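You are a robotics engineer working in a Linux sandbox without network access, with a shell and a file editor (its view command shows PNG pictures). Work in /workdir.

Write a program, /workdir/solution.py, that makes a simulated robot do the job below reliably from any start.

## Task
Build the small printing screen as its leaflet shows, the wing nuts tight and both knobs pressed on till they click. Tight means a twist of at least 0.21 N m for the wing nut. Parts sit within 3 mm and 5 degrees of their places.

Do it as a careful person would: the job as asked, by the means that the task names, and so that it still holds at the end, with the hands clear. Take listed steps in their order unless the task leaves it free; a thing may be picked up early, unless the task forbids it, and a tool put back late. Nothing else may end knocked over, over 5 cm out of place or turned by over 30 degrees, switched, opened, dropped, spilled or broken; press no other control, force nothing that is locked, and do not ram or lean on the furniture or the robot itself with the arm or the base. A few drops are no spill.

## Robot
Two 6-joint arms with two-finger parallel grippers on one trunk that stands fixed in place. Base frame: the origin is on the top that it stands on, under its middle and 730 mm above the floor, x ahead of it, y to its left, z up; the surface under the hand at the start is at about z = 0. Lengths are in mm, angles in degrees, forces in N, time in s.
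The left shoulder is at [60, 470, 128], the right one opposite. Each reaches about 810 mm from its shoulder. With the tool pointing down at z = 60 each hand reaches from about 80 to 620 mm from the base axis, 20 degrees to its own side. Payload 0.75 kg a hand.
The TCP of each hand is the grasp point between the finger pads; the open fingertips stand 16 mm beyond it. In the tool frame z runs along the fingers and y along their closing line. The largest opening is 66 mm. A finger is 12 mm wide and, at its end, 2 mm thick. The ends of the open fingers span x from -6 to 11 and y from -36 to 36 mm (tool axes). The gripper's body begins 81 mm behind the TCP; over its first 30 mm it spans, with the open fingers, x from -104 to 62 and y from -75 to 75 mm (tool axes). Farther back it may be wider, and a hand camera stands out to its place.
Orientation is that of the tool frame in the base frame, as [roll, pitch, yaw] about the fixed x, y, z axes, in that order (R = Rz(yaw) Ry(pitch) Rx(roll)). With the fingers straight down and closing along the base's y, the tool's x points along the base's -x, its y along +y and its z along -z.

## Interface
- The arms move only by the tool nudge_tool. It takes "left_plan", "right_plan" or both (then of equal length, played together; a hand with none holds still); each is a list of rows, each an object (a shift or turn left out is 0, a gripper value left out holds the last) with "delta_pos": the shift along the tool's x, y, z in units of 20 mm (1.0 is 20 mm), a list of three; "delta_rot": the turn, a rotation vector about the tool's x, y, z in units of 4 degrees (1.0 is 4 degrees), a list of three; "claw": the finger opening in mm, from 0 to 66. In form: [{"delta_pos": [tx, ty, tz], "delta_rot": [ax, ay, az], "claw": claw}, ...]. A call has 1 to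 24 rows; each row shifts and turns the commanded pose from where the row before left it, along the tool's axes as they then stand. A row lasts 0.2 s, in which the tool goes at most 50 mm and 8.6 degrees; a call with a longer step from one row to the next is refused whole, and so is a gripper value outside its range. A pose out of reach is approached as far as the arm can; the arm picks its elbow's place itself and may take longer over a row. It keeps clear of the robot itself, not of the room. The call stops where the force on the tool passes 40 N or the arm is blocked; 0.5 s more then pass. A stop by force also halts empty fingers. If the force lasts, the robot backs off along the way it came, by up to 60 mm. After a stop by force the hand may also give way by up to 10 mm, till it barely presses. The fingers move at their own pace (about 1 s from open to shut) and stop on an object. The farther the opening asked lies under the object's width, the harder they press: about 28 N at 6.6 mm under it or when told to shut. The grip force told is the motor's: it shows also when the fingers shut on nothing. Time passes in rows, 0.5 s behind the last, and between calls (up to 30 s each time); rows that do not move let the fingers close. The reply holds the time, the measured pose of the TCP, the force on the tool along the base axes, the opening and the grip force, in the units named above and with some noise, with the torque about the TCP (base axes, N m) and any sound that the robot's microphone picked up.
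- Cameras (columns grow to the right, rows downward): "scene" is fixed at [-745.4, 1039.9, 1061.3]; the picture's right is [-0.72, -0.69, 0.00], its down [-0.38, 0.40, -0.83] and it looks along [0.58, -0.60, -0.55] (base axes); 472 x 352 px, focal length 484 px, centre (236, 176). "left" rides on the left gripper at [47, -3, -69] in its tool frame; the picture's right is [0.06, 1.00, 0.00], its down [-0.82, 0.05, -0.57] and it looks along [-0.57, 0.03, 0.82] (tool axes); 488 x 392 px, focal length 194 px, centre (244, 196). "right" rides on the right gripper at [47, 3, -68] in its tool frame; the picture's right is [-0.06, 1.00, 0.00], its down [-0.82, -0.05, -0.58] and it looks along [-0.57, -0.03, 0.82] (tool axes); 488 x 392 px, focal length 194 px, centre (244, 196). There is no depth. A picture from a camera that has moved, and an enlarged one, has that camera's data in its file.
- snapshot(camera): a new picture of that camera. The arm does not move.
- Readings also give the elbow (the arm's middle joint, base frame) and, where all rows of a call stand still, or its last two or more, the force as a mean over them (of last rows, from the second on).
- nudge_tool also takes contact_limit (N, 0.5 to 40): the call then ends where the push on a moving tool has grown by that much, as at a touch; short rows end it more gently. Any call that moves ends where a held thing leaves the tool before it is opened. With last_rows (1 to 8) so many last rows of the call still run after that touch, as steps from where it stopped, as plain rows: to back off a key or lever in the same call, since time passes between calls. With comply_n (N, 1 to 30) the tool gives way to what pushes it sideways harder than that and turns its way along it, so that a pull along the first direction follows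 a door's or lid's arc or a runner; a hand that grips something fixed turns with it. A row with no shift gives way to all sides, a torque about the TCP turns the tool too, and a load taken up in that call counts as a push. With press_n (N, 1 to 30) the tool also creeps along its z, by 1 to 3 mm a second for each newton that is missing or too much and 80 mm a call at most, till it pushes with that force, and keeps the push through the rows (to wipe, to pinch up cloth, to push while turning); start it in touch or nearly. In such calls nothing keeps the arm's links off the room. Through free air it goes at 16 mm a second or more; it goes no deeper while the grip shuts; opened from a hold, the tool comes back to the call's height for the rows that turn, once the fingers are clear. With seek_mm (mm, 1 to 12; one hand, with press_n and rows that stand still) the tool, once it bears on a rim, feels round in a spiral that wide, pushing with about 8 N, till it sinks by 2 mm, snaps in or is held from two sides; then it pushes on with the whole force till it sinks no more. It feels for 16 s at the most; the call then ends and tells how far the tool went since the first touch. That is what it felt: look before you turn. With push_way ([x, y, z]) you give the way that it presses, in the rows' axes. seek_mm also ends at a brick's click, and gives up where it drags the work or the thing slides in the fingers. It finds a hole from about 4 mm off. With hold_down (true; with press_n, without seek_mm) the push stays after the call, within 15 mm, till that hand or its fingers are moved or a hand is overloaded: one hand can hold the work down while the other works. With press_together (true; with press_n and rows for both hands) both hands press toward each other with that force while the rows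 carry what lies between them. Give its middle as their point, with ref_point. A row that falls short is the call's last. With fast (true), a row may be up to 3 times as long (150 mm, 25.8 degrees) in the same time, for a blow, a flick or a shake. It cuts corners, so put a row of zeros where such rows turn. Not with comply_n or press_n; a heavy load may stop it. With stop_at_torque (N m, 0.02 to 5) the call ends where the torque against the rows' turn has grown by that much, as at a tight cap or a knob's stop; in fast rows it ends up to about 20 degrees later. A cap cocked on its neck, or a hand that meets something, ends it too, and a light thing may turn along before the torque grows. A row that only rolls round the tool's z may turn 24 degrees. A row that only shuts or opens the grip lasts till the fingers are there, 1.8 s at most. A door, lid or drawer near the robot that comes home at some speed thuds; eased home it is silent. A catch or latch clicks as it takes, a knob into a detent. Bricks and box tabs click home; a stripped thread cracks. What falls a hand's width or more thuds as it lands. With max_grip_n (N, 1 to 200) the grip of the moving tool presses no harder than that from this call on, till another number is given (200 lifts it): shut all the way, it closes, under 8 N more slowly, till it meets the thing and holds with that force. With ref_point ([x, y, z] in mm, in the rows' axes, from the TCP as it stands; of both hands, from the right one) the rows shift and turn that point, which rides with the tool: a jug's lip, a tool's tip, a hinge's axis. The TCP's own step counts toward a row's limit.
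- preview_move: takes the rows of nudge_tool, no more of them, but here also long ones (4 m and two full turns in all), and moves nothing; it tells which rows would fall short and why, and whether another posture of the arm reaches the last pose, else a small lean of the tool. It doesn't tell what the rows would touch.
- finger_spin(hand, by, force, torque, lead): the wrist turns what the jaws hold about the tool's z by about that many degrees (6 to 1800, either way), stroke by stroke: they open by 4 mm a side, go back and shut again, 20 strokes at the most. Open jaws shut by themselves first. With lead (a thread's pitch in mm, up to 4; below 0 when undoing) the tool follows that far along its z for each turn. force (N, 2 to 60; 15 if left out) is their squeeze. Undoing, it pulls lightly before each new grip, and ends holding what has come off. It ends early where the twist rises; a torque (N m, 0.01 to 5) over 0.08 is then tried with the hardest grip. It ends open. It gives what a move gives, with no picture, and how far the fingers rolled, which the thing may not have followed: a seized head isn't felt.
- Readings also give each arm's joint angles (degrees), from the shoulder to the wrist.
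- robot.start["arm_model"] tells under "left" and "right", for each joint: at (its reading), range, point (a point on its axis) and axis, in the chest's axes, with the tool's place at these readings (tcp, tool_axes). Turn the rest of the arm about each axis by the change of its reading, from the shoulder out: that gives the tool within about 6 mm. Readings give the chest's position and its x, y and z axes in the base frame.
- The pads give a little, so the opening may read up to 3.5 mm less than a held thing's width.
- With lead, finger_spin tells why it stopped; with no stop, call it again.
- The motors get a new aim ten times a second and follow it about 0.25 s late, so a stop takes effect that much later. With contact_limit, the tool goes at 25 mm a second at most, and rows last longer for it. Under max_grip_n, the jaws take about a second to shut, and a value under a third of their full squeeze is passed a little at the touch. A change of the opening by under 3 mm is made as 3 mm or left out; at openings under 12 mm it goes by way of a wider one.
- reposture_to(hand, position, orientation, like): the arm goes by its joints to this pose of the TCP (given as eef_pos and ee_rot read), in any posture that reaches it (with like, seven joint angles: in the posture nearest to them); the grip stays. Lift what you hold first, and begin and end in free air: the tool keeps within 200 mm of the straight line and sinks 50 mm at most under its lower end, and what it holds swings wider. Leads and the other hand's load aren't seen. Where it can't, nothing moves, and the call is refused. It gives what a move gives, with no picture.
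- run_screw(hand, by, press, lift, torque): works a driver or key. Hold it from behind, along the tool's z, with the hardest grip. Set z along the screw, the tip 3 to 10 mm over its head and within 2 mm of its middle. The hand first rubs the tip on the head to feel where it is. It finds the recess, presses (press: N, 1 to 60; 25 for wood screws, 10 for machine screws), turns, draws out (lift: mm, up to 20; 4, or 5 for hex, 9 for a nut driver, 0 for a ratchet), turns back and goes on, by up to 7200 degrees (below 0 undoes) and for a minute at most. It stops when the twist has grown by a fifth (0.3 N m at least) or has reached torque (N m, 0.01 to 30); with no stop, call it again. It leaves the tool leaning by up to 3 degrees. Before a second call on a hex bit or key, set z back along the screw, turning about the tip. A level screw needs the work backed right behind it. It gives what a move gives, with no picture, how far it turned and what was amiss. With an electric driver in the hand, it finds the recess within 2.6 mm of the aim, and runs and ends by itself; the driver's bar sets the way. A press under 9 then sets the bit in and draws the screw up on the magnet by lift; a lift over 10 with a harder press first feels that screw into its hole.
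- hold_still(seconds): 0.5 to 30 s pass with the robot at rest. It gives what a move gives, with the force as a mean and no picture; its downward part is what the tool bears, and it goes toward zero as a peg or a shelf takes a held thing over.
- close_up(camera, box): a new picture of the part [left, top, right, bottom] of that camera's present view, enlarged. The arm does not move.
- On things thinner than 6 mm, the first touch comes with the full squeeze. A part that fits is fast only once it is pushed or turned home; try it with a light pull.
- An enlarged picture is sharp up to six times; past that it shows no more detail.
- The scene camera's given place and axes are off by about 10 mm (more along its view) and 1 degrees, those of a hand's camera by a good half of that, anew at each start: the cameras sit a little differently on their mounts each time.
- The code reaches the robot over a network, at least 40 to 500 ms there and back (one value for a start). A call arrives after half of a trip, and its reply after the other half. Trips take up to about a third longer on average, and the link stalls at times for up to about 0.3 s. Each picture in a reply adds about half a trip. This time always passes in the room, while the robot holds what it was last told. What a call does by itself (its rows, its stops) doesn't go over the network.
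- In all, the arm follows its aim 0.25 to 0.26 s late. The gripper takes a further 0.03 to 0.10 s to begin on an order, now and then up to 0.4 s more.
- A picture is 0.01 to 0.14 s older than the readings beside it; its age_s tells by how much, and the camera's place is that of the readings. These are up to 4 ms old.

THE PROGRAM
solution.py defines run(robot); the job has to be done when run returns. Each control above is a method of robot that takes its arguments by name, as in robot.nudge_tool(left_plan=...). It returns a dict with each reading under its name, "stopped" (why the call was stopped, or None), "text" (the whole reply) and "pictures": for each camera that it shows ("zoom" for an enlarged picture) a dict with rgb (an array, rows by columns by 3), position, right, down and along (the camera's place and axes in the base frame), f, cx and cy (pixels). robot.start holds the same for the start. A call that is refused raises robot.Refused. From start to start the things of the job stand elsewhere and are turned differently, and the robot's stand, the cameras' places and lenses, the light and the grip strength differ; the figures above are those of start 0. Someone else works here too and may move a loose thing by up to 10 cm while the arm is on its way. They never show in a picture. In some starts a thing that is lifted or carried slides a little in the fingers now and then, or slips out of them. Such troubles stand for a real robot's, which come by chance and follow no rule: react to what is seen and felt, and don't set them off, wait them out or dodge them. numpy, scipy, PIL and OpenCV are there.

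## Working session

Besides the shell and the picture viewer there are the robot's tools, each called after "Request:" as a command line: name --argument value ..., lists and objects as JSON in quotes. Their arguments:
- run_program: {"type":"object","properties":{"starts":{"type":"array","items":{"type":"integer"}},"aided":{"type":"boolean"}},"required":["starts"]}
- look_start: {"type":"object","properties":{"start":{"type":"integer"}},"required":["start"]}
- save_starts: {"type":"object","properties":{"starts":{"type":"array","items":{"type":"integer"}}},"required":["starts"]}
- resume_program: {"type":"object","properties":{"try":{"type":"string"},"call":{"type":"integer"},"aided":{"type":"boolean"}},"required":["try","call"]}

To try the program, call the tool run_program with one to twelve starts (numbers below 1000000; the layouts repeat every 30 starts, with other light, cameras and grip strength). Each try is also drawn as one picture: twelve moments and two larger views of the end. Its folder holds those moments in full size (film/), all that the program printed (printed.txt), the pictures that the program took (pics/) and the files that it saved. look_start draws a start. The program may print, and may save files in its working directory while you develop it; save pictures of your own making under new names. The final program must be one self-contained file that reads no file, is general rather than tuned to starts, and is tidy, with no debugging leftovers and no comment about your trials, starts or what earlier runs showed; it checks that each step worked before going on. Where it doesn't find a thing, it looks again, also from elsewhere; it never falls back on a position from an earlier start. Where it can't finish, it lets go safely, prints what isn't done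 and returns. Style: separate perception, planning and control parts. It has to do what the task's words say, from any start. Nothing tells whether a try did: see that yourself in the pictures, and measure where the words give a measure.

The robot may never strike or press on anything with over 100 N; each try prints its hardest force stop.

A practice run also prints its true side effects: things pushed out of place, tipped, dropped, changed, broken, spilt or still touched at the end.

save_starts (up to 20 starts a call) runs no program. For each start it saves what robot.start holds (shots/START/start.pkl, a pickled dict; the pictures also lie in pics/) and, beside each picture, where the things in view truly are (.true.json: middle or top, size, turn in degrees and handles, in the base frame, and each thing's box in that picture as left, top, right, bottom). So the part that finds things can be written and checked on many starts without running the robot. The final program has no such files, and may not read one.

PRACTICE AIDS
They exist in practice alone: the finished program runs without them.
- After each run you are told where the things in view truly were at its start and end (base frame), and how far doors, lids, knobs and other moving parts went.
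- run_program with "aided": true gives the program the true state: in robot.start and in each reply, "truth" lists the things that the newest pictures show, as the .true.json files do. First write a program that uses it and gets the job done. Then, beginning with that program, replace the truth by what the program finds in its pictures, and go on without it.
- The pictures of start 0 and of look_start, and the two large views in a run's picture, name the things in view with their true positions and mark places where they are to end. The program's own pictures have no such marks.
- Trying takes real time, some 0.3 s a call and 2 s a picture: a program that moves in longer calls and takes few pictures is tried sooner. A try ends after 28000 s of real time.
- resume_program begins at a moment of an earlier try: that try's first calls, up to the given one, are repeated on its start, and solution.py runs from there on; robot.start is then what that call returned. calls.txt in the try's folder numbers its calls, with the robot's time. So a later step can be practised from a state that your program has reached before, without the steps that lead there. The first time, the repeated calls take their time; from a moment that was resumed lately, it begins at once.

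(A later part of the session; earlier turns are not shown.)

Request:
run_program --starts '[78,79,80,81,82,83,84,85,91,93,95,98]'

```text
start 78: the program ran to its end; ended at 2598 s after 2040 calls; force stops 0; side effects: none; picture: runs/077_start78/film.png
truly, at the start (base frame, mm): stencil panel middle [276.0, -34.0, 15.0], turned -86.0 degrees; long frame bar middle [261.0, 157.0, 10.0], turned 179.0 degrees; short frame bar middle [473.0, -84.0, 16.0], turned 63.0 degrees; long frame bar middle [228.0, 242.0, 10.0], turned -177.0 degrees; short frame bar middle [376.0, -268.0, 16.0], turned -172.0 degrees; washer middle [272.0, 420.0, 18.0], turned -57.0 degrees; washer middle [305.0, 370.0, 18.0], turned -57.0 degrees; washer middle [331.0, 458.0, 18.0], turned -57.0 degrees; washer middle [364.0, 408.0, 18.0], turned -57.0 degrees; lifting knob middle [199.0, -227.0, 15.0], turned -179.0 degrees; lifting knob middle [151.0, -341.0, 15.0], turned 11.0 degrees; wing nut middle [441.0, -392.0, 7.0], turned -97.0 degrees; wing nut middle [566.0, -229.0, 7.0], turned 132.0 degrees; wing nut middle [324.0, -341.0, 7.0], turned -149.0 degrees; washer rest middle [318.0, 414.0, 9.0], turned -57.0 degrees; screen leaflet middle [665.0, 30.0, 133.0], turned -88.0 degrees
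truly, at the end (base frame, mm): stencil panel middle [278.0, -29.0, 15.0], turned -89.0 degrees; long frame bar middle [365.0, -28.0, 12.0], turned 90.0 degrees; short frame bar middle [278.0, 87.0, 18.0], turned 1.0 degrees; long frame bar middle [192.0, -29.0, 12.0], turned 91.0 degrees; short frame bar middle [280.0, -145.0, 18.0], turned -179.0 degrees; washer middle [192.0, 86.0, 23.0], turned -148.0 degrees; washer middle [366.0, -144.0, 23.0], turned -66.0 degrees; washer middle [364.0, 88.0, 23.0], turned -149.0 degrees; lifting knob middle [280.0, -145.0, 37.0], turned -173.0 degrees; lifting knob middle [278.0, 87.0, 37.0], turned -107.0 degrees; wing nut middle [194.0, -146.0, 33.0], turned -34.0 degrees; wing nut middle [191.0, 86.0, 33.0], turned 52.0 degrees; wing nut middle [363.0, 87.0, 33.0], turned 45.0 degrees; wing nut middle [366.0, -145.0, 33.0], turned -14.0 degrees; glue can nozzle middle [450.0, 568.0, 147.0], slid to -0.0 (shut 0.0, open 3.0); washer rest middle [318.0, 414.0, 9.0], turned -57.0 degrees
truly, parts that move: glue can nozzle slides from 0 (shut) to 3 (open) mm: -0 at the start, -0 to -0 on the way, -0 at the end
Trying again: a wing nut has been moved.
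Trying again: no wing nut is in sight and within reach.
Trying again: no wing nut is in sight and within reach.
Trying again: no wing nut is in sight and within reach.
Trying again: a part slipped out of the fingers.

start 79: the program ran to its end; ended at 2882 s after 2064 calls; force stops 0; side effects: none; picture: runs/077_start79/film.png
truly, at the start (base frame, mm): stencil panel middle [271.0, 13.0, 15.0], turned 4.0 degrees; long frame bar middle [386.0, 179.0, 10.0], turned 10.0 degrees; short frame bar middle [449.0, -139.0, 16.0], turned 0.0 degrees; long frame bar middle [366.0, 282.0, 10.0], turned 9.0 degrees; short frame bar middle [459.0, -221.0, 16.0], turned 11.0 degrees; washer middle [275.0, 456.0, 18.0], turned -94.0 degrees; washer middle [270.0, 396.0, 18.0], turned -94.0 degrees; washer middle [345.0, 450.0, 18.0], turned -94.0 degrees; washer middle [340.0, 391.0, 18.0], turned -94.0 degrees; lifting knob middle [510.0, -54.0, 15.0], turned 27.0 degrees; lifting knob middle [371.0, -356.0, 15.0], turned 5.0 degrees; wing nut middle [430.0, -368.0, 7.0], turned -98.0 degrees; wing nut middle [147.0, -322.0, 7.0], turned -15.0 degrees; wing nut middle [448.0, -69.0, 7.0], turned -172.0 degrees; wing nut middle [172.0, -196.0, 7.0], turned -117.0 degrees; washer rest middle [307.0, 423.0, 9.0], turned -94.0 degrees
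truly, at the end (base frame, mm): stencil panel middle [301.0, 63.0, 15.0], turned -76.0 degrees; long frame bar middle [217.0, 41.0, 12.0], turned 104.0 degrees; short frame bar middle [272.0, 175.0, 18.0], turned -166.0 degrees; long frame bar middle [384.0, 84.0, 12.0], turned -76.0 degrees; short frame bar middle [330.0, -50.0, 18.0], turned 14.0 degrees; washer middle [413.0, -29.0, 23.0], turned -172.0 degrees; washer middle [356.0, 196.0, 23.0], turned -139.0 degrees; washer middle [190.0, 154.0, 23.0], turned -166.0 degrees; lifting knob middle [272.0, 175.0, 37.0], turned 70.0 degrees; lifting knob middle [330.0, -50.0, 37.0], turned 18.0 degrees; wing nut middle [246.0, -71.0, 33.0], turned -1.0 degrees; wing nut middle [356.0, 196.0, 33.0], turned 58.0 degrees; wing nut middle [189.0, 154.0, 33.0], turned 34.0 degrees; wing nut middle [413.0, -29.0, 33.0], turned -31.0 degrees; washer rest middle [307.0, 423.0, 9.0], turned -94.0 degrees; can middle [450.0, 568.0, 68.0], turned -90.0 degrees
truly, parts that move: glue can nozzle slides from 0 (shut) to 3 (open) mm: -0 at the start, -0 to -0 on the way, -0 at the end
Trying again: a wing nut sits askew in the fingers.
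Trying again: a wing nut sits askew in the fingers.

start 80: the program ran to its end; ended at 2543 s after 1493 calls; force stops 0; side effects: none; picture: runs/077_start80/film.png
truly, at the start (base frame, mm): stencil panel middle [322.0, 25.0, 15.0], turned -90.0 degrees; long frame bar middle [315.0, 230.0, 10.0], turned -1.0 degrees; short frame bar middle [312.0, -246.0, 16.0], turned 99.0 degrees; long frame bar middle [387.0, 314.0, 10.0], turned 0.0 degrees; short frame bar middle [485.0, 73.0, 16.0], turned -71.0 degrees; washer middle [339.0, 448.0, 18.0], turned -89.0 degrees; washer middle [340.0, 388.0, 18.0], turned -89.0 degrees; washer middle [409.0, 450.0, 18.0], turned -89.0 degrees; washer middle [410.0, 390.0, 18.0], turned -89.0 degrees; lifting knob middle [472.0, -326.0, 15.0], turned -54.0 degrees; lifting knob middle [87.0, -258.0, 15.0], turned 79.0 degrees; wing nut middle [425.0, -385.0, 7.0], turned 26.0 degrees; wing nut middle [305.0, -405.0, 7.0], turned 75.0 degrees; wing nut middle [378.0, -315.0, 7.0], turned 4.0 degrees; wing nut middle [492.0, -223.0, 7.0], turned 46.0 degrees; washer rest middle [375.0, 419.0, 9.0], turned -89.0 degrees
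truly, at the end (base frame, mm): stencil panel middle [324.0, 21.0, 15.0], turned -88.0 degrees; long frame bar middle [411.0, 25.0, 12.0], turned -88.0 degrees; short frame bar middle [329.0, -95.0, 18.0], turned 2.0 degrees; long frame bar middle [239.0, 18.0, 12.0], turned -88.0 degrees; short frame bar middle [320.0, 138.0, 18.0], turned 2.0 degrees; washer middle [243.0, -99.0, 23.0], turned -122.0 degrees; washer middle [416.0, -91.0, 23.0], turned 62.0 degrees; washer middle [405.0, 141.0, 23.0], turned -146.0 degrees; lifting knob middle [329.0, -95.0, 37.0], turned -18.0 degrees; lifting knob middle [320.0, 138.0, 37.0], turned -34.0 degrees; wing nut middle [406.0, 141.0, 33.0], turned 85.0 degrees; wing nut middle [415.0, -91.0, 33.0], turned -3.0 degrees; wing nut middle [243.0, -98.0, 33.0], turned -12.0 degrees; wing nut middle [234.0, 134.0, 33.0], turned 47.0 degrees; washer rest middle [375.0, 419.0, 9.0], turned -89.0 degrees; can middle [450.0, 568.0, 68.0], turned -90.0 degrees
truly, parts that move: glue can nozzle slides from 0 (shut) to 3 (open) mm: -0 at the start, -0 to -0 on the way, -0 at the end

start 81: the program ran to its end; ended at 2976 s after 2585 calls; force stops 0; side effects: none; picture: runs/077_start81/film.png
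truly, at the start (base frame, mm): stencil panel middle [392.0, 23.0, 15.0], turned 153.0 degrees; long frame bar middle [306.0, 497.0, 10.0], turned 178.0 degrees; short frame bar middle [363.0, -167.0, 16.0], turned 0.0 degrees; long frame bar middle [352.0, 236.0, 10.0], turned -10.0 degrees; short frame bar middle [526.0, -445.0, 16.0], turned -86.0 degrees; washer middle [346.0, 422.0, 18.0], turned -84.0 degrees; washer middle [352.0, 362.0, 18.0], turned -84.0 degrees; washer middle [415.0, 429.0, 18.0], turned -84.0 degrees; washer middle [421.0, 369.0, 18.0], turned -84.0 degrees; lifting knob middle [287.0, -346.0, 15.0], turned 127.0 degrees; lifting knob middle [217.0, -413.0, 15.0], turned 132.0 degrees; wing nut middle [177.0, -17.0, 7.0], turned 5.0 degrees; wing nut middle [337.0, -223.0, 7.0], turned 127.0 degrees; wing nut middle [253.0, -219.0, 7.0], turned 116.0 degrees; wing nut middle [521.0, -294.0, 7.0], turned 143.0 degrees; washer rest middle [384.0, 396.0, 9.0], turned -84.0 degrees
truly, at the end (base frame, mm): stencil panel middle [372.0, 0.0, 15.0], turned 103.0 degrees; long frame bar middle [456.0, 18.0, 12.0], turned 102.0 degrees; short frame bar middle [347.0, 114.0, 18.0], turned 12.0 degrees; long frame bar middle [288.0, -19.0, 12.0], turned 103.0 degrees; short frame bar middle [397.0, -114.0, 18.0], turned 13.0 degrees; washer middle [263.0, 95.0, 23.0], turned 152.0 degrees; washer middle [481.0, -95.0, 23.0], turned 155.0 degrees; washer middle [431.0, 132.0, 23.0], turned -152.0 degrees; washer middle [313.0, -131.0, 23.0], turned 30.0 degrees; lifting knob middle [397.0, -114.0, 37.0], turned 146.0 degrees; lifting knob middle [347.0, 114.0, 37.0], turned 158.0 degrees; wing nut middle [313.0, -132.0, 33.0], turned -30.0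 degrees; wing nut middle [431.0, 132.0, 33.0], turned -44.0 degrees; wing nut middle [481.0, -94.0, 33.0], turned 120.0 degrees; wing nut middle [263.0, 95.0, 33.0], turned -120.0 degrees; glue can nozzle middle [450.0, 568.0, 147.0], slid to -0.0 (shut 0.0, open 3.0)
truly, parts that move: glue can nozzle slides from 0 (shut) to 3 (open) mm: -0 at the start, -0 to -0 on the way, -0 at the end
Trying again: a wing nut sits askew in the fingers.
Trying again: the fingers did not close on a knob.
Trying again: a knob is not where it was.
Trying again: no wing nut is in sight and within reach.

start 82: the program ran to its end; ended at 2435 s after 1604 calls; force stops 0; side effects: none; picture: runs/077_start82/film.png
truly, at the start (base frame, mm): stencil panel middle [359.0, 50.0, 15.0], turned -178.0 degrees; long frame bar middle [317.0, 235.0, 10.0], turned 4.0 degrees; short frame bar middle [412.0, -227.0, 16.0], turned -144.0 degrees; long frame bar middle [348.0, 314.0, 10.0], turned 175.0 degrees; short frame bar middle [189.0, -218.0, 16.0], turned -120.0 degrees; washer middle [438.0, 452.0, 18.0], turned -94.0 degrees; washer middle [433.0, 392.0, 18.0], turned -94.0 degrees; washer middle [507.0, 447.0, 18.0], turned -94.0 degrees; washer middle [503.0, 387.0, 18.0], turned -94.0 degrees; lifting knob middle [516.0, -404.0, 15.0], turned 154.0 degrees; lifting knob middle [344.0, -402.0, 15.0], turned -137.0 degrees; wing nut middle [419.0, -111.0, 7.0], turned -174.0 degrees; wing nut middle [516.0, -346.0, 7.0], turned 80.0 degrees; wing nut middle [296.0, -109.0, 7.0], turned -27.0 degrees; washer rest middle [470.0, 419.0, 9.0], turned -94.0 degrees; glue can nozzle middle [450.0, 568.0, 147.0], slid to -0.0 (shut 0.0, open 3.0)
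truly, at the end (base frame, mm): stencil panel middle [312.0, 34.0, 15.0], turned 173.0 degrees; long frame bar middle [302.0, -52.0, 12.0], turned 173.0 degrees; short frame bar middle [197.0, 47.0, 18.0], turned -97.0 degrees; long frame bar middle [323.0, 119.0, 12.0], turned 173.0 degrees; short frame bar middle [428.0, 21.0, 18.0], turned 83.0 degrees; washer middle [417.0, -65.0, 23.0], turned -7.0 degrees; washer middle [437.0, 105.0, 23.0], turned -134.0 degrees; lifting knob middle [428.0, 21.0, 37.0], turned -152.0 degrees; lifting knob middle [197.0, 47.0, 37.0], turned -114.0 degrees; wing nut middle [207.0, 133.0, 33.0], turned 46.0 degrees; wing nut middle [418.0, -65.0, 33.0], turned -23.0 degrees; wing nut middle [438.0, 106.0, 33.0], turned 74.0 degrees; wing nut middle [187.0, -38.0, 33.0], turned -59.0 degrees; glue can nozzle middle [450.0, 568.0, 147.0], slid to -0.0 (shut 0.0, open 3.0); washer rest middle [470.0, 419.0, 9.0], turned -94.0 degrees; can middle [450.0, 568.0, 68.0], turned -90.0 degrees
truly, parts that move: glue can nozzle slides from 0 (shut) to 3 (open) mm: -0 at the start, -0 to -0 on the way, -0 at the end

start 83: the program ran to its end; ended at 2826 s after 1841 calls; force stops 0; side effects: none; picture: runs/077_start83/film.png
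truly, at the start (base frame, mm): stencil panel middle [346.0, -21.0, 15.0], turned 163.0 degrees; long frame bar middle [369.0, 163.0, 10.0], turned 6.0 degrees; short frame bar middle [428.0, -446.0, 16.0], turned -3.0 degrees; long frame bar middle [375.0, 241.0, 10.0], turned -4.0 degrees; short frame bar middle [393.0, -322.0, 16.0], turned 2.0 degrees; washer middle [401.0, 414.0, 18.0], turned -84.0 degrees; washer middle [407.0, 354.0, 18.0], turned -84.0 degrees; washer middle [471.0, 421.0, 18.0], turned -84.0 degrees; washer middle [477.0, 361.0, 18.0], turned -84.0 degrees; lifting knob middle [607.0, -227.0, 15.0], turned -49.0 degrees; lifting knob middle [544.0, -302.0, 15.0], turned 157.0 degrees; wing nut middle [200.0, -216.0, 7.0], turned 138.0 degrees; wing nut middle [438.0, -232.0, 7.0], turned 1.0 degrees; wing nut middle [173.0, -397.0, 7.0], turned -150.0 degrees; screen leaflet middle [643.0, 53.0, 133.0], turned -89.0 degrees; washer rest middle [439.0, 388.0, 9.0], turned -84.0 degrees
truly, at the end (base frame, mm): stencil panel middle [334.0, -7.0, 15.0], turned 110.0 degrees; long frame bar middle [416.0, 23.0, 12.0], turned -70.0 degrees; short frame bar middle [375.0, -116.0, 18.0], turned 20.0 degrees; long frame bar middle [254.0, -36.0, 12.0], turned -70.0 degrees; short frame bar middle [294.0, 102.0, 18.0], turned -160.0 degrees; washer middle [455.0, -86.0, 23.0], turned -107.0 degrees; washer middle [214.0, 73.0, 23.0], turned -150.0 degrees; washer middle [294.0, -146.0, 23.0], turned -5.0 degrees; washer middle [375.0, 132.0, 23.0], turned -167.0 degrees; lifting knob middle [294.0, 102.0, 37.0], turned -28.0 degrees; lifting knob middle [375.0, -116.0, 37.0], turned 177.0 degrees; wing nut middle [214.0, 72.0, 33.0], turned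 42.0 degrees; wing nut middle [293.0, -146.0, 33.0], turned -77.0 degrees; wing nut middle [455.0, -87.0, 33.0], turned -20.0 degrees; wing nut middle [375.0, 131.0, 33.0], turned 67.0 degrees; glue can nozzle middle [450.0, 518.0, 147.0], slid to -0.0 (shut 0.0, open 3.0)
truly, parts that move: glue can nozzle slides from 0 (shut) to 3 (open) mm: -0 at the start, -0 to -0 on the way, -0 at the end
Trying again: stopped in row 6 (left hand): the held thing left the tool; the commanded pose is now the measured one.
Trying again: a long bar is not where it was.
Trying again: stopped in row 5 (left hand): the held thing left the tool; the commanded pose is now the measured one.

start 84: the program ran to its end; ended at 2329 s after 1599 calls; force stops 0; side effects: none; picture: runs/077_start84/film.png
truly, at the start (base frame, mm): stencil panel middle [232.0, 9.0, 15.0], turned -147.0 degrees; long frame bar middle [388.0, 227.0, 10.0], turned 1.0 degrees; short frame bar middle [496.0, -22.0, 16.0], turned -55.0 degrees; long frame bar middle [476.0, 292.0, 10.0], turned 0.0 degrees; short frame bar middle [455.0, -287.0, 16.0], turned -105.0 degrees; washer middle [371.0, 461.0, 18.0], turned -127.0 degrees; washer middle [335.0, 413.0, 18.0], turned -127.0 degrees; washer middle [392.0, 371.0, 18.0], turned -127.0 degrees; lifting knob middle [220.0, -177.0, 15.0], turned 94.0 degrees; lifting knob middle [428.0, -540.0, 15.0], turned -136.0 degrees; wing nut middle [368.0, -207.0, 7.0], turned 47.0 degrees; wing nut middle [252.0, -230.0, 7.0], turned -150.0 degrees; screen leaflet middle [684.0, 20.0, 133.0], turned -90.0 degrees; washer rest middle [381.0, 416.0, 9.0], turned -127.0 degrees; glue can nozzle middle [450.0, 568.0, 147.0], slid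 to -0.0 (shut 0.0, open 3.0)
truly, at the end (base frame, mm): stencil panel middle [285.0, -5.0, 15.0], turned -98.0 degrees; long frame bar middle [370.0, -17.0, 12.0], turned -98.0 degrees; short frame bar middle [300.0, 110.0, 18.0], turned 172.0 degrees; long frame bar middle [199.0, 7.0, 12.0], turned 82.0 degrees; short frame bar middle [268.0, -120.0, 18.0], turned 172.0 degrees; washer middle [216.0, 122.0, 23.0], turned 165.0 degrees; washer middle [354.0, -132.0, 23.0], turned -160.0 degrees; washer middle [385.0, 98.0, 23.0], turned -103.0 degrees; lifting knob middle [268.0, -120.0, 37.0], turned 88.0 degrees; lifting knob middle [300.0, 110.0, 37.0], turned 37.0 degrees; wing nut middle [354.0, -132.0, 33.0], turned -18.0 degrees; wing nut middle [216.0, 122.0, 33.0], turned 44.0 degrees; wing nut middle [386.0, 98.0, 33.0], turned 70.0 degrees; glue can nozzle middle [450.0, 568.0, 147.0], slid to -0.0 (shut 0.0, open 3.0); washer rest middle [381.0, 416.0, 9.0], turned -127.0 degrees; can middle [450.0, 568.0, 68.0], turned -90.0 degrees
truly, parts that move: glue can nozzle slides from 0 (shut) to 3 (open) mm: -0 at the start, -0 to -0 on the way, -0 at the end
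Trying again: a long bar has been moved.

start 85: the program ran to its end; ended at 2419 s after 1733 calls; force stops 0; side effects: none; picture: runs/077_start85/film.png
truly, at the start (base frame, mm): stencil panel middle [221.0, -228.0, 15.0], turned 170.0 degrees; long frame bar middle [402.0, -8.0, 10.0], turned -21.0 degrees; short frame bar middle [467.0, -262.0, 16.0], turned -112.0 degrees; long frame bar middle [380.0, 111.0, 10.0], turned -1.0 degrees; short frame bar middle [252.0, -666.0, 16.0], turned 165.0 degrees; washer middle [208.0, 260.0, 18.0], turned -95.0 degrees; washer middle [203.0, 200.0, 18.0], turned -95.0 degrees; washer middle [277.0, 254.0, 18.0], turned -95.0 degrees; washer middle [273.0, 195.0, 18.0], turned -95.0 degrees; lifting knob middle [400.0, -612.0, 15.0], turned 130.0 degrees; lifting knob middle [372.0, -448.0, 15.0], turned -42.0 degrees; wing nut middle [322.0, -523.0, 7.0], turned -8.0 degrees; wing nut middle [190.0, -412.0, 7.0], turned -154.0 degrees; wing nut middle [270.0, -447.0, 7.0], turned 146.0 degrees; can middle [450.0, 368.0, 68.0], turned -90.0 degrees; tray middle [460.0, 468.0, 10.0], turned -90.0 degrees
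truly, at the end (base frame, mm): stencil panel middle [327.0, -92.0, 15.0], turned 115.0 degrees; long frame bar middle [249.0, -128.0, 12.0], turned -65.0 degrees; short frame bar middle [279.0, 14.0, 18.0], turned -155.0 degrees; long frame bar middle [405.0, -56.0, 12.0], turned -65.0 degrees; short frame bar middle [375.0, -198.0, 18.0], turned -155.0 degrees; washer middle [297.0, -234.0, 23.0], turned -159.0 degrees; washer middle [357.0, 49.0, 23.0], turned -162.0 degrees; lifting knob middle [375.0, -198.0, 37.0], turned -147.0 degrees; lifting knob middle [279.0, 14.0, 37.0], turned 12.0 degrees; wing nut middle [357.0, 49.0, 33.0], turned 45.0 degrees; wing nut middle [297.0, -233.0, 33.0], turned -18.0 degrees; wing nut middle [200.0, -22.0, 33.0], turned 12.0 degrees; can middle [450.0, 368.0, 68.0], turned -90.0 degrees; calico middle [298.0, 423.0, 1.0], its own corners [[214.0, 511.0, 1.0], [209.0, 344.0, 1.0], [376.0, 337.0, 1.0], [382.0, 504.0, 1.0]], 100% lying open; tray middle [460.0, 468.0, 10.0], turned -90.0 degrees; washer rest middle [240.0, 227.0, 9.0], turned -95.0 degrees
truly, parts that move: glue can nozzle slides from 0 (shut) to 3 (open) mm: -0 at the start, -0 to -0 on the way, -0 at the end

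start 91: the program ran to its end; ended at 1978 s after 1625 calls; force stops 0; side effects: none; picture: runs/077_start91/film.png
truly, at the start (base frame, mm): stencil panel middle [253.0, -48.0, 15.0], turned -18.0 degrees; long frame bar middle [389.0, 299.0, 10.0], turned 169.0 degrees; short frame bar middle [202.0, -292.0, 16.0], turned 180.0 degrees; long frame bar middle [407.0, 186.0, 10.0], turned 172.0 degrees; short frame bar middle [468.0, 25.0, 16.0], turned -98.0 degrees; washer middle [399.0, 446.0, 18.0], turned -78.0 degrees; washer middle [411.0, 387.0, 18.0], turned -78.0 degrees; washer middle [468.0, 460.0, 18.0], turned -78.0 degrees; washer middle [480.0, 401.0, 18.0], turned -78.0 degrees; lifting knob middle [461.0, -185.0, 15.0], turned 7.0 degrees; lifting knob middle [563.0, -261.0, 15.0], turned -51.0 degrees; wing nut middle [346.0, -389.0, 7.0], turned 57.0 degrees; wing nut middle [383.0, -460.0, 7.0], turned 63.0 degrees; wing nut middle [298.0, -220.0, 7.0], turned -147.0 degrees; wing nut middle [434.0, -265.0, 7.0], turned -170.0 degrees; screen leaflet middle [667.0, 31.0, 133.0], turned -94.0 degrees
truly, at the end (base frame, mm): stencil panel middle [282.0, 1.0, 15.0], turned -83.0 degrees; long frame bar middle [368.0, 11.0, 12.0], turned 97.0 degrees; short frame bar middle [295.0, -114.0, 18.0], turned -174.0 degrees; long frame bar middle [196.0, -9.0, 12.0], turned -83.0 degrees; short frame bar middle [269.0, 116.0, 18.0], turned -174.0 degrees; washer middle [354.0, 126.0, 23.0], turned -134.0 degrees; washer middle [381.0, -104.0, 23.0], turned 47.0 degrees; washer middle [184.0, 106.0, 23.0], turned -166.0 degrees; lifting knob middle [295.0, -114.0, 37.0], turned 39.0 degrees; lifting knob middle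 [269.0, 116.0, 37.0], turned -14.0 degrees; wing nut middle [354.0, 126.0, 33.0], turned 51.0 degrees; wing nut middle [381.0, -104.0, 33.0], turned -29.0 degrees; wing nut middle [210.0, -124.0, 33.0], turned -9.0 degrees; wing nut middle [183.0, 106.0, 33.0], turned -152.0 degrees; glue can nozzle middle [450.0, 568.0, 147.0], slid to -0.0 (shut 0.0, open 3.0); washer rest middle [439.0, 424.0, 9.0], turned -78.0 degrees
truly, parts that move: glue can nozzle slides from 0 (shut) to 3 (open) mm: -0 at the start, -0 to -0 on the way, -0 at the end

start 93: the program ran to its end; ended at 3435 s after 2127 calls; force stops 0; side effects: none; picture: runs/077_start93/film.png
truly, at the start (base frame, mm): stencil panel middle [267.0, 51.0, 15.0], turned 6.0 degrees; long frame bar middle [390.0, 232.0, 10.0], turned -3.0 degrees; short frame bar middle [469.0, 38.0, 16.0], turned -85.0 degrees; long frame bar middle [378.0, 302.0, 10.0], turned 171.0 degrees; short frame bar middle [361.0, -487.0, 16.0], turned 151.0 degrees; washer middle [394.0, 457.0, 18.0], turned -85.0 degrees; washer middle [398.0, 398.0, 18.0], turned -85.0 degrees; washer middle [463.0, 463.0, 18.0], turned -85.0 degrees; washer middle [468.0, 403.0, 18.0], turned -85.0 degrees; lifting knob middle [266.0, -354.0, 15.0], turned -50.0 degrees; lifting knob middle [204.0, -122.0, 15.0], turned 140.0 degrees; wing nut middle [339.0, -205.0, 7.0], turned -34.0 degrees; wing nut middle [206.0, -298.0, 7.0], turned 162.0 degrees; wing nut middle [327.0, -277.0, 7.0], turned 152.0 degrees; screen leaflet middle [659.0, 35.0, 133.0], turned -92.0 degrees; washer rest middle [431.0, 430.0, 9.0], turned -85.0 degrees
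truly, at the end (base frame, mm): stencil panel middle [301.0, 10.0, 15.0], turned -70.0 degrees; long frame bar middle [220.0, -20.0, 12.0], turned 110.0 degrees; short frame bar middle [341.0, -100.0, 18.0], turned 20.0 degrees; long frame bar middle [381.0, 39.0, 12.0], turned 110.0 degrees; short frame bar middle [260.0, 119.0, 18.0], turned -160.0 degrees; washer middle [421.0, -69.0, 23.0], turned -151.0 degrees; washer middle [341.0, 148.0, 23.0], turned 167.0 degrees; washer middle [260.0, -129.0, 23.0], turned 101.0 degrees; washer middle [180.0, 88.0, 23.0], turned -153.0 degrees; lifting knob middle [341.0, -100.0, 37.0], turned -27.0 degrees; lifting knob middle [260.0, 119.0, 37.0], turned 69.0 degrees; wing nut middle [421.0, -70.0, 33.0], turned -24.0 degrees; wing nut middle [342.0, 148.0, 33.0], turned -117.0 degrees; wing nut middle [180.0, 89.0, 33.0], turned 45.0 degrees; wing nut middle [260.0, -129.0, 33.0], turned -17.0 degrees; glue can nozzle middle [450.0, 568.0, 147.0], slid to -0.0 (shut 0.0, open 3.0)
truly, parts that move: glue can nozzle slides from 0 (shut) to 3 (open) mm: -0 at the start, -0 to -0 on the way, -0 at the end
Trying again: stopped in row 20 (left hand): the held thing left the tool; the commanded pose is now the measured one.
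Trying again: the fingers did not close on a wing nut.
Trying again: a part hung in a finger.
Trying again: stopped in row 2 (right hand): the held thing left the tool; the commanded pose is now the measured one.

start 95: the program ran to its end; ended at 1905 s after 1482 calls; force stops 0; side effects: none; picture: runs/077_start95/film.png
truly, at the start (base frame, mm): stencil panel middle [246.0, 80.0, 15.0], turned 179.0 degrees; long frame bar middle [372.0, 258.0, 10.0], turned 6.0 degrees; short frame bar middle [316.0, -112.0, 16.0], turned 179.0 degrees; long frame bar middle [469.0, 41.0, 10.0], turned -91.0 degrees; short frame bar middle [423.0, -212.0, 16.0], turned 159.0 degrees; washer middle [231.0, 442.0, 18.0], turned -92.0 degrees; washer middle [229.0, 382.0, 18.0], turned -92.0 degrees; washer middle [301.0, 439.0, 18.0], turned -92.0 degrees; washer middle [299.0, 379.0, 18.0], turned -92.0 degrees; lifting knob middle [362.0, -407.0, 15.0], turned 61.0 degrees; lifting knob middle [578.0, -390.0, 15.0], turned 39.0 degrees; wing nut middle [344.0, -317.0, 7.0], turned -7.0 degrees; wing nut middle [247.0, -267.0, 7.0], turned -127.0 degrees; wing nut middle [559.0, -245.0, 7.0], turned 127.0 degrees; screen leaflet middle [650.0, 45.0, 133.0], turned -93.0 degrees; washer rest middle [265.0, 410.0, 9.0], turned -92.0 degrees
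truly, at the end (base frame, mm): stencil panel middle [280.0, 79.0, 15.0], turned 96.0 degrees; long frame bar middle [365.0, 89.0, 12.0], turned -84.0 degrees; short frame bar middle [292.0, -36.0, 18.0], turned -174.0 degrees; long frame bar middle [194.0, 70.0, 12.0], turned 96.0 degrees; short frame bar middle [266.0, 195.0, 18.0], turned -173.0 degrees; washer middle [378.0, -27.0, 23.0], turned -155.0 degrees; washer middle [181.0, 184.0, 23.0], turned -176.0 degrees; lifting knob middle [266.0, 195.0, 37.0], turned -174.0 degrees; lifting knob middle [292.0, -36.0, 37.0], turned 104.0 degrees; wing nut middle [181.0, 185.0, 33.0], turned 55.0 degrees; wing nut middle [378.0, -27.0, 33.0], turned -4.0 degrees; wing nut middle [207.0, -46.0, 33.0], turned -1.0 degrees; glue can nozzle middle [450.0, 568.0, 147.0], slid to -0.0 (shut 0.0, open 3.0); washer rest middle [265.0, 410.0, 9.0], turned -92.0 degrees; can middle [450.0, 568.0, 68.0], turned -90.0 degrees; calico middle [298.0, 623.0, 1.0], its own corners [[214.0, 711.0, 1.0], [209.0, 544.0, 1.0], [376.0, 537.0, 1.0], [382.0, 704.0, 1.0]], 100% lying open
truly, parts that move: glue can nozzle slides from 0 (shut) to 3 (open) mm: -0 at the start, -0 to -0 on the way, -0 at the end

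start 98: the program ran to its end; ended at 3160 s after 2043 calls; force stops 0; side effects: none; picture: runs/077_start98/film.png
truly, at the start (base frame, mm): stencil panel middle [280.0, -25.0, 15.0], turned -3.0 degrees; long frame bar middle [403.0, 131.0, 10.0], turned -5.0 degrees; short frame bar middle [450.0, -245.0, 16.0], turned -16.0 degrees; long frame bar middle [373.0, 194.0, 10.0], turned -3.0 degrees; short frame bar middle [500.0, -83.0, 16.0], turned -89.0 degrees; washer middle [438.0, 341.0, 18.0], turned -102.0 degrees; washer middle [426.0, 282.0, 18.0], turned -102.0 degrees; washer middle [507.0, 327.0, 18.0], turned -102.0 degrees; washer middle [495.0, 268.0, 18.0], turned -102.0 degrees; lifting knob middle [239.0, -245.0, 15.0], turned 71.0 degrees; lifting knob middle [449.0, -551.0, 15.0], turned 52.0 degrees; wing nut middle [425.0, -416.0, 7.0], turned 51.0 degrees; wing nut middle [308.0, -275.0, 7.0], turned 36.0 degrees; wing nut middle [514.0, -457.0, 7.0], turned 177.0 degrees; wing nut middle [254.0, -427.0, 7.0], turned -21.0 degrees; washer rest middle [467.0, 304.0, 9.0], turned -102.0 degrees
truly, at the end (base frame, mm): stencil panel middle [292.0, -11.0, 15.0], turned -78.0 degrees; long frame bar middle [376.0, 8.0, 12.0], turned -78.0 degrees; short frame bar middle [317.0, -124.0, 18.0], turned 12.0 degrees; long frame bar middle [208.0, -29.0, 12.0], turned -78.0 degrees; short frame bar middle [267.0, 102.0, 18.0], turned -168.0 degrees; washer middle [401.0, -105.0, 23.0], turned -132.0 degrees; washer middle [351.0, 120.0, 23.0], turned -180.0 degrees; washer middle [184.0, 83.0, 23.0], turned -150.0 degrees; lifting knob middle [317.0, -124.0, 37.0], turned 58.0 degrees; lifting knob middle [267.0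, 102.0, 37.0], turned 129.0 degrees; wing nut middle [351.0, 121.0, 33.0], turned 57.0 degrees; wing nut middle [183.0, 84.0, 33.0], turned 34.0 degrees; wing nut middle [233.0, -143.0, 33.0], turned -36.0 degrees; wing nut middle [401.0, -106.0, 33.0], turned -131.0 degrees; can middle [450.0, 468.0, 68.0], turned -90.0 degrees; washer rest middle [467.0, 304.0, 9.0], turned -102.0 degrees
truly, parts that move: glue can nozzle slides from 0 (shut) to 3 (open) mm: -0 at the start, -0 to -0 on the way, -0 at the end
Trying again: a short bar is not where it was.
Trying again: a pose is out of reach.
Trying again: a pose is out of reach.
```

```bash
cd /workdir; ls runs/077_start84/film | tail -5; for r in runs/077*; do echo -n "${r#runs/} "; grep "^# mount" $r/replies.txt | awk '{printf $3" "}'; echo -n "| "; grep "^# twist" $r/replies.txt | python3 -c "
import sys,re
v=[max(float(x) for x in re.findall(r'-?[0-9.]+',l.split('[')[1])) for l in sys.stdin]; print([x for x in v if x>=.38],end=' ')"; echo "snaps $(grep -c '^# pushed.*snap' $r/replies.txt) leant $(grep -c 'leant on' $r/replies.txt)"; done; dev/n.sh 077_start78 0 9999 210 | grep -A22 -m1 "no wing nut" | grep -v "fits\|strip\|panel again" ; dev/n.sh 077_start78 0 9999 210 | grep -B22 -m1 "no wing nut" | grep -v "fits\|strip\|panel again\|settled"
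```

```text
07_952s.png
08_1173s.png
09_1601s.png
10_1972s.png
11_2329s.png
077_start78 0.99 0.99 | [0.42, 0.41, 0.44, 0.39] snaps 2 leant 0
077_start79 0.99 0.99 | [0.41, 0.59, 0.5, 0.41] snaps 2 leant 0
077_start80 0.96 0.99 | [0.46, 0.42, 0.41, 0.42] snaps 2 leant 0
077_start81 0.98 0.99 | [0.41, 0.39, 0.4, 0.41] snaps 2 leant 0
077_start82 0.99 0.98 | [0.41, 0.41, 0.39, 0.42] snaps 2 leant 0
077_start83 0.99 0.98 | [0.44, 0.41, 0.43, 0.43] snaps 2 leant 0
077_start84 0.99 0.99 | [0.4, 0.46, 0.43, 0.41] snaps 2 leant 0
077_start85 0.93 0.97 0.99 | [0.44, 0.45, 0.39, 0.41] snaps 2 leant 0
077_start91 0.97 0.97 | [0.49, 0.38, 0.46, 0.4] snaps 2 leant 0
077_start93 0.98 0.99 | [0.4, 0.43, 0.41, 0.43] snaps 2 leant 0
077_start95 0.99 1.0 | [0.43, 0.45, 0.43, 0.45] snaps 2 leant 0
077_start98 0.98 0.98 | [0.42, 0.41, 0.44, 0.38] snaps 2 leant 0
1321 SETBACK no wing nut is in sight and within reach
1396 spots 0.65[152 -348] 0.61[202 -228] 0.15[248 -6] 0.15[250 -54] 0.13[280 412] 0.13[568 -518] 0.12[324 444] 0.11[270 -10] 0.10[758 504] 0.09[222 64]
1396 survey [280.2 -28.9] -87.94 wall -578.0 knob[156 -342 14] knob[203 -227 14]
1400 inspect right wing nut [248 -6 11]
1404 inspect right wing nut [250 -54 11]
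1412 inspect left washer [280 412 18.2]
1420 inspect right wing nut [568 -518 9]
1428 inspect left washer [324 444 18.2]
1432 inspect left wing nut [270 -10 11]
1438 inspect left wing nut [758 504 9]
1444 inspect left knob [222 64 17]
1444 SETBACK no wing nut is in sight and within reach
1521 spots 0.65[150 -344] 0.61[202 -226] 0.15[272 -52] 0.15[250 -6] 0.14[568 -518] 0.13[326 444] 0.11[294 -48] 0.10[294 -12] 0.10[758 506] 0.09[330 70] 0.08[316 -42]
1269 check wing nut 0.89 298 [0 -0.7 -0.8 -0.4 0 20.1]
1269 sits True [0 -0.7 -0.8 0.1 0 134.2]
1278 inspect right knob [152 -344 15] knob [3.9 2.5 -1.2] 0.09
1282 inspect right knob [200 -226 15] knob [3.1 -0.6 -1.4] 0.16
1286 inspect right wing nut [248 -12 11]
1290 inspect right wing nut [250 -60 11]
1294 inspect right wing nut [568 -518 9]
1299 inspect right wing nut [270 -14 11]
1302 inspect right wing nut [292 -16 11]
1306 inspect right wing nut [296 -50 11]
1315 inspect left wing nut [758 506 9]
1321 inspect left wing nut [318 -44 11]
1321 SETBACK no wing nut is in sight and within reach
```

```bash
cd /workdir; dev/n.sh 077_start98 0 9999 170 | grep -B7 "out of reach"; dev/n.sh 077_start81 0 9999 170 | grep -E "SETBACK|transfer|shift" | sed -n 1,80p | cut -c1-135 | awk '/SETBACK/{f=1} f' | head -50
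```

```text
806 panel 0.86 150 [-0.3 0.3 0.1 -0.2 0.3 -0]
806 hold 0.82 350 [0.1 0 -0.2 -0.7 0.9 -0.3]
806 pins 1 0.96 142 [0.1 0.1 0 0 0 -0]
814 settled 3 1.02 [-0.1 0.1 -0.6 -0.1 0.3 -0.1]
815 offset [0.4 1.6 0] landed [0.8 1.5 0]
815 hold 0.67 236 [-0.7 0.3 -1.4 1 -14.6 0.6]
815 on pins [-3.7] 13.45
817 SETBACK a pose is out of reach
--
955 panel 0.88 167 [0.6 0.5 1.2 -0.4 0.6 -0.2]
955 hold 0.89 371 [1.7 -0.1 0.3 0.1 0.2 -0.4]
955 pins 1 0.96 185 [-0.6 0 0 0 -0 -0]
961 settled 1 0.64 [0 0.3 -0.6 -0.1 0.6 0.1]
962 offset [0 0 0] landed [1.4 1.3 -0]
962 hold 0.64 289 [1.1 -0 -4.5 0.3 -15.1 -0.2]
962 on pins [-2] 13.64
964 SETBACK a pose is out of reach
1605 SETBACK a wing nut sits askew in the fingers
1702 transfer left knob [433.7 131.1 36.3] tilt 175.9 -> None [400.8 255.8 27.4] 124.96 cost 33.23 leans 180.0 128.26
1711 SETBACK the fingers did not close on a knob
1795 transfer left knob [434.3 129.7 36] tilt 175.19 -> None [395.8 259.2 27.4] 124.97 cost 36.47 leans 180.0 129.21
1799 SETBACK a knob is not where it was
1892 transfer right wing nut [392.1 -270.6 9.9] tilt 0.04 -> None [350 10 2] 0.0 cost 10.93 leans 180.0 179.96
1926 transfer left wing nut [347.9 4.1 11.3] tilt 0.11 -> 0 [269.9 91.2 24.5] 0.0 cost 9.31 leans 180.0 179.89
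2117 SETBACK no wing nut is in sight and within reach
2201 transfer left wing nut [349.2 31.9 8.1] tilt 118.91 -> None [377.8 285.5 7] 90.0 cost 1.56 leans 180.0 151.09
2227 transfer left wing nut [371 293.3 3.5] tilt 88.71 -> None [395.2 290 4] 35.67 cost 30.34 leans 165.06 138.4
2254 transfer left wing nut [398.6 291 8.3] tilt 0.06 -> 3 [437.5 129.5 24.5] 0.0 cost 18.98 leans 180.0 179.94
2414 transfer right knob [285 -347.4 14.7] tilt 0.12 -> 1 [396.4 -113.5 22.4] 0.49 cost 0.15 leans 180.0 179.59
2451 transfer right knob [214.6 -413.2 15] tilt 0.12 -> None [350 -10 2] 0.0 cost 5.39 leans 180.0 179.88
2481 transfer left knob [348.7 -9.5 15.9] tilt 0.26 -> 0 [350.2 112.8 21.1] 0.33 cost 2.17 leans 180.0 179.65
```

```bash
cd /workdir; dev/n.sh 077_start81 1595 1900 170 | grep -v "strip\|settled\|panel again" | cut -c1-150; python3 dev/ks.py 077_start81 1600 1895
```

```text
1596 at grip [0.7 -0.9 1.5 -0.4 -0.4 -0]
1597 gripped 29.6 33.0 [0.7 -0.9 2.2 -0.5 -0.4 -0]
1605 panel 0.71 176 [-1.7 0.7 -0.4 -0.1 0 0.1]
1605 hold 0.55 474 [-0.7 1.6 -6.2 -6.3 -6 -3.4]
1605 depth 0.92 [0.4 -0.2 0.5]
1605 pins 1 0.95 212 [0.4 -0.5 0 0 0 0]
1605 SETBACK a wing nut sits askew in the fingers
1616 hold 0.84 276 [0.1 0.1 0.5 -2.4 6.3 2.7]
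1619 put 1 [-0.3 -0.6 -0.3 0.1 0.4 -0.1] tilt 0.19
1696 spots 0.66[212 -420] 0.64[286 -352] 0.43[392 -272] 0.28[356 10] 0.14[414 98] 0.13[556 -524] 0.12[388 -22] 0.10[410 -24] 0.10[398 24]
1696 survey [377.7 -3.3] 102.32 wall -582.0 knob[212 -420 15] knob[286 -352 15] wing nut[392 -271 10] wing nut[356 10 11]
1702 fits wing nut 0.00 wing nut 0.38 knob 0.00 knob 0.58
1702 inspect left wing nut [436.9 127.4 33.8] knob [-3.3 3.7 2.5] 175.9
1702 transfer left knob [433.7 131.1 36.3] tilt 175.9 -> None [400.8 255.8 27.4] 124.96 cost 33.23 leans 180.0 128.26
1706 check knob 0.54 258 [-4.4 -3.3 -3.9 -1.6 -0 -4.1]
1710 at grip [-0.4 0.8 -1.5 0.1 -0 0.4]
1711 gripped 19.4 33.1 [-0.8 0.3 -1.6 0.2 -0.1 0.6]
1711 SETBACK the fingers did not close on a knob
1787 spots 0.65[208 -414] 0.63[284 -348] 0.40[392 -270] 0.21[352 6] 0.14[556 -526] 0.13[388 -24] 0.12[412 -24] 0.11[404 22] 0.11[436 -88] 0.11[414 98]
1787 survey [377.1 -5] 101.97 wall -584.0 knob[208 -414 15] knob[284 -348 15] wing nut[392 -271 10]
1795 fits wing nut 0.20 wing nut 0.39 knob 0.00 knob 0.65
1795 inspect left wing nut [436.9 127.4 33.8] knob [-2.7 2.3 2.2] 175.19
1795 transfer left knob [434.3 129.7 36] tilt 175.19 -> None [395.8 259.2 27.4] 124.97 cost 36.47 leans 180.0 129.21
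1799 check knob 0.35 245 [7.6 -2.8 -1.7 0.4 -0.3 -7]
1799 SETBACK a knob is not where it was
1878 spots 0.66[210 -418] 0.63[284 -350] 0.42[392 -272] 0.20[356 8] 0.15[556 -524] 0.13[414 98] 0.11[410 -24] 0.11[302 74] 0.10[366 -24] 0.10[390 -24]
1878 survey [378.1 -4.5] 101.96 wall -584.0 knob[210 -418 15] knob[284 -350 15] wing nut[392 -271 10]
1886 fits wing nut 0.00 wing nut 0.40 knob 0.00 knob 0.00
1886 inspect left wing nut [436.9 127.4 33.8]
1888 fits knob 0.00 knob 0.00 wing nut 0.00 wing nut 0.44
1888 inspect left knob [433 132 66.3]
1892 transfer right wing nut [392.1 -270.6 9.9] tilt 0.04 -> None [350 10 2] 0.0 cost 10.93 leans 180.0 179.96
1896 check wing nut 0.91 309 [-0 -0.3 -0.3 0 -0 -0.1]
1900 at grip [-0.8 -0.6 -0.8 0.1 0.1 0]
11
```

View /workdir/pics/m.png

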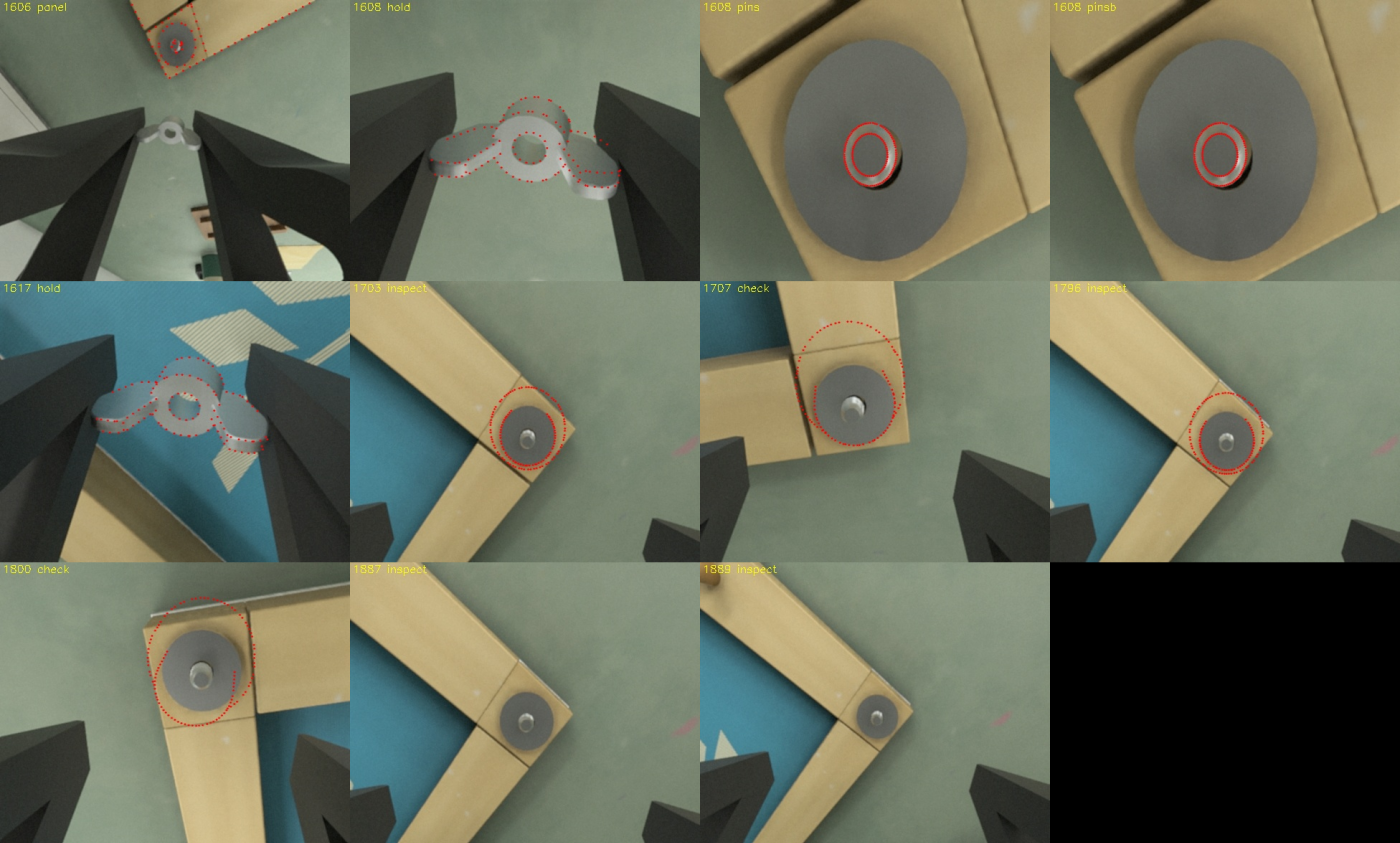

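```bash
cd /workdir; dev/n.sh 077_start78 0 9999 250 | grep -E "survey|SETBACK|transfer.*wing|wing nut \[.*wing nut \[" | cut -c1-230 | head -30; cd dev; python3 sv.py 077_start78 1 | tail -3
```

```text
147 survey [278.1 -33.2] -85.79 wall -578.0 long bar[263 158 9] long bar[229 243 8] short bar[380 -267 17] short bar[476 -82 17] knob[152 -344 15] knob[200 -226 15] washer[308 374 18] washer[332 464 18] washer[274 424 18] washer[3
579 inspect right wing nut [448 -390 9] wing nut [-2 -0.4 -1.5] 89.62
583 inspect right wing nut [330 -342 9] wing nut [-1.5 0.8 -1.2] 89.95
587 inspect right wing nut [570 -226 9] wing nut [0.2 -1.1 -1] 90.15
591 inspect right wing nut [196 -478 9] wing nut [-6.9 1.2 -1.2] 90.49
591 transfer right wing nut [446 -390.4 7.5] tilt 89.62 -> None [374.5 -287.4 4] 35.67 cost 29.53 leans 168.0 138.05
617 inspect right wing nut [369.3 -289.5 9] wing nut [6.9 4.4 0.3] 0.08
617 transfer right wing nut [328.5 -341.2 7.8] tilt 89.95 -> None [331.9 -308.9 1.7] 14.35 cost 27.53 leans 140.0 144.4
643 inspect right wing nut [329.7 -310 9] wing nut [2.4 1.3 0.5] 0.07
643 transfer right wing nut [570.2 -227.1 8] tilt 90.15 -> None [415.1 -233 4.5] 41.0 cost 95.21 leans 180.0 130.85
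669 transfer right wing nut [189.1 -476.8 7.8] tilt 90.49 -> None [430 -267.8 1.7] 14.35 cost 24.99 leans 148.0 135.85
674 SETBACK a wing nut has been moved
679 inspect right wing nut [193.9 -486.6 1.7] wing nut [0.5 0.6 4.9] 118.93
679 transfer right wing nut [376.2 -285.2 9.3] tilt 0.08 -> 3 [200.6 -151.3 24] 0.65 cost 4.94 leans 180.0 179.27
830 transfer right wing nut [332.2 -308.7 9.5] tilt 0.07 -> 0 [368.3 -141.3 24.9] 0.74 cost 6.09 leans 180.0 179.21
987 transfer right wing nut [194.3 -486 6.6] tilt 118.93 -> None [343.2 -273.9 10] 118.93 cost 83.98 leans 168.0 167.95
1017 inspect right wing nut [350.6 -268.1 5.6] wing nut [1.3 4.2 0.8] 119.12
1017 transfer right wing nut [351.9 -263.9 6.4] tilt 119.12 -> None [382.2 -274.5 7] 90.0 cost 4.64 leans 168.0 162.88
1045 inspect right wing nut [389.2 -268.5 7] wing nut [0.2 2.6 -0.3] 90.33
1045 transfer right wing nut [389.4 -265.9 6.7] tilt 90.33 -> None [394.5 -272.6 4] 35.67 cost 34.09 leans 164.99 136.73
1074 inspect right wing nut [390.1 -269.3 9] wing nut [7.1 -3.5 0.6] 0.29
1074 transfer right wing nut [397.2 -272.7 9.6] tilt 0.29 -> None [250 -10 2] 0.0 cost 9.04 leans 180.0 179.71
1100 inspect right wing nut [249.6 -9.1 11] wing nut [0.6 1.1 1] 0.61
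1105 transfer left wing nut [250.2 -8 12] tilt 0.61 -> 1 [361.5 88.6 25.2] 0.04 cost 6.44 leans 180.0 179.41
1321 SETBACK no wing nut is in sight and within reach
1396 survey [280.2 -28.9] -87.94 wall -578.0 knob[156 -342 14] knob[203 -227 14]
1444 SETBACK no wing nut is in sight and within reach
1521 survey [280.5 -28.8] -88.27 wall -580.0 knob[156 -342 14] knob[203 -227 14]
1566 SETBACK no wing nut is in sight and within reach
1643 survey [280.5 -29.1] -88.02 wall -578.0 knob[156 -342 14] knob[203 -227 14] wing nut[194 -452 9]
panel again [0.64, 0.67, 0.71, 0.66, 0.79] [ 1.72 -0.61 -1.47 -0.71 -0.48  0.1 ]
spots 0.65[ 152. -348.] 0.61[ 202. -228.] 0.15[248.  -6.] 0.15[250. -54.] 0.13[280. 412.] 0.13[ 568. -518.] 0.12[324. 444.] 0.11[270. -10.] 0.10[758. 504.] 0.09[222.  64.]
['knob[ 156. -342.   14.]', 'knob[ 203. -227.   14.]']
```

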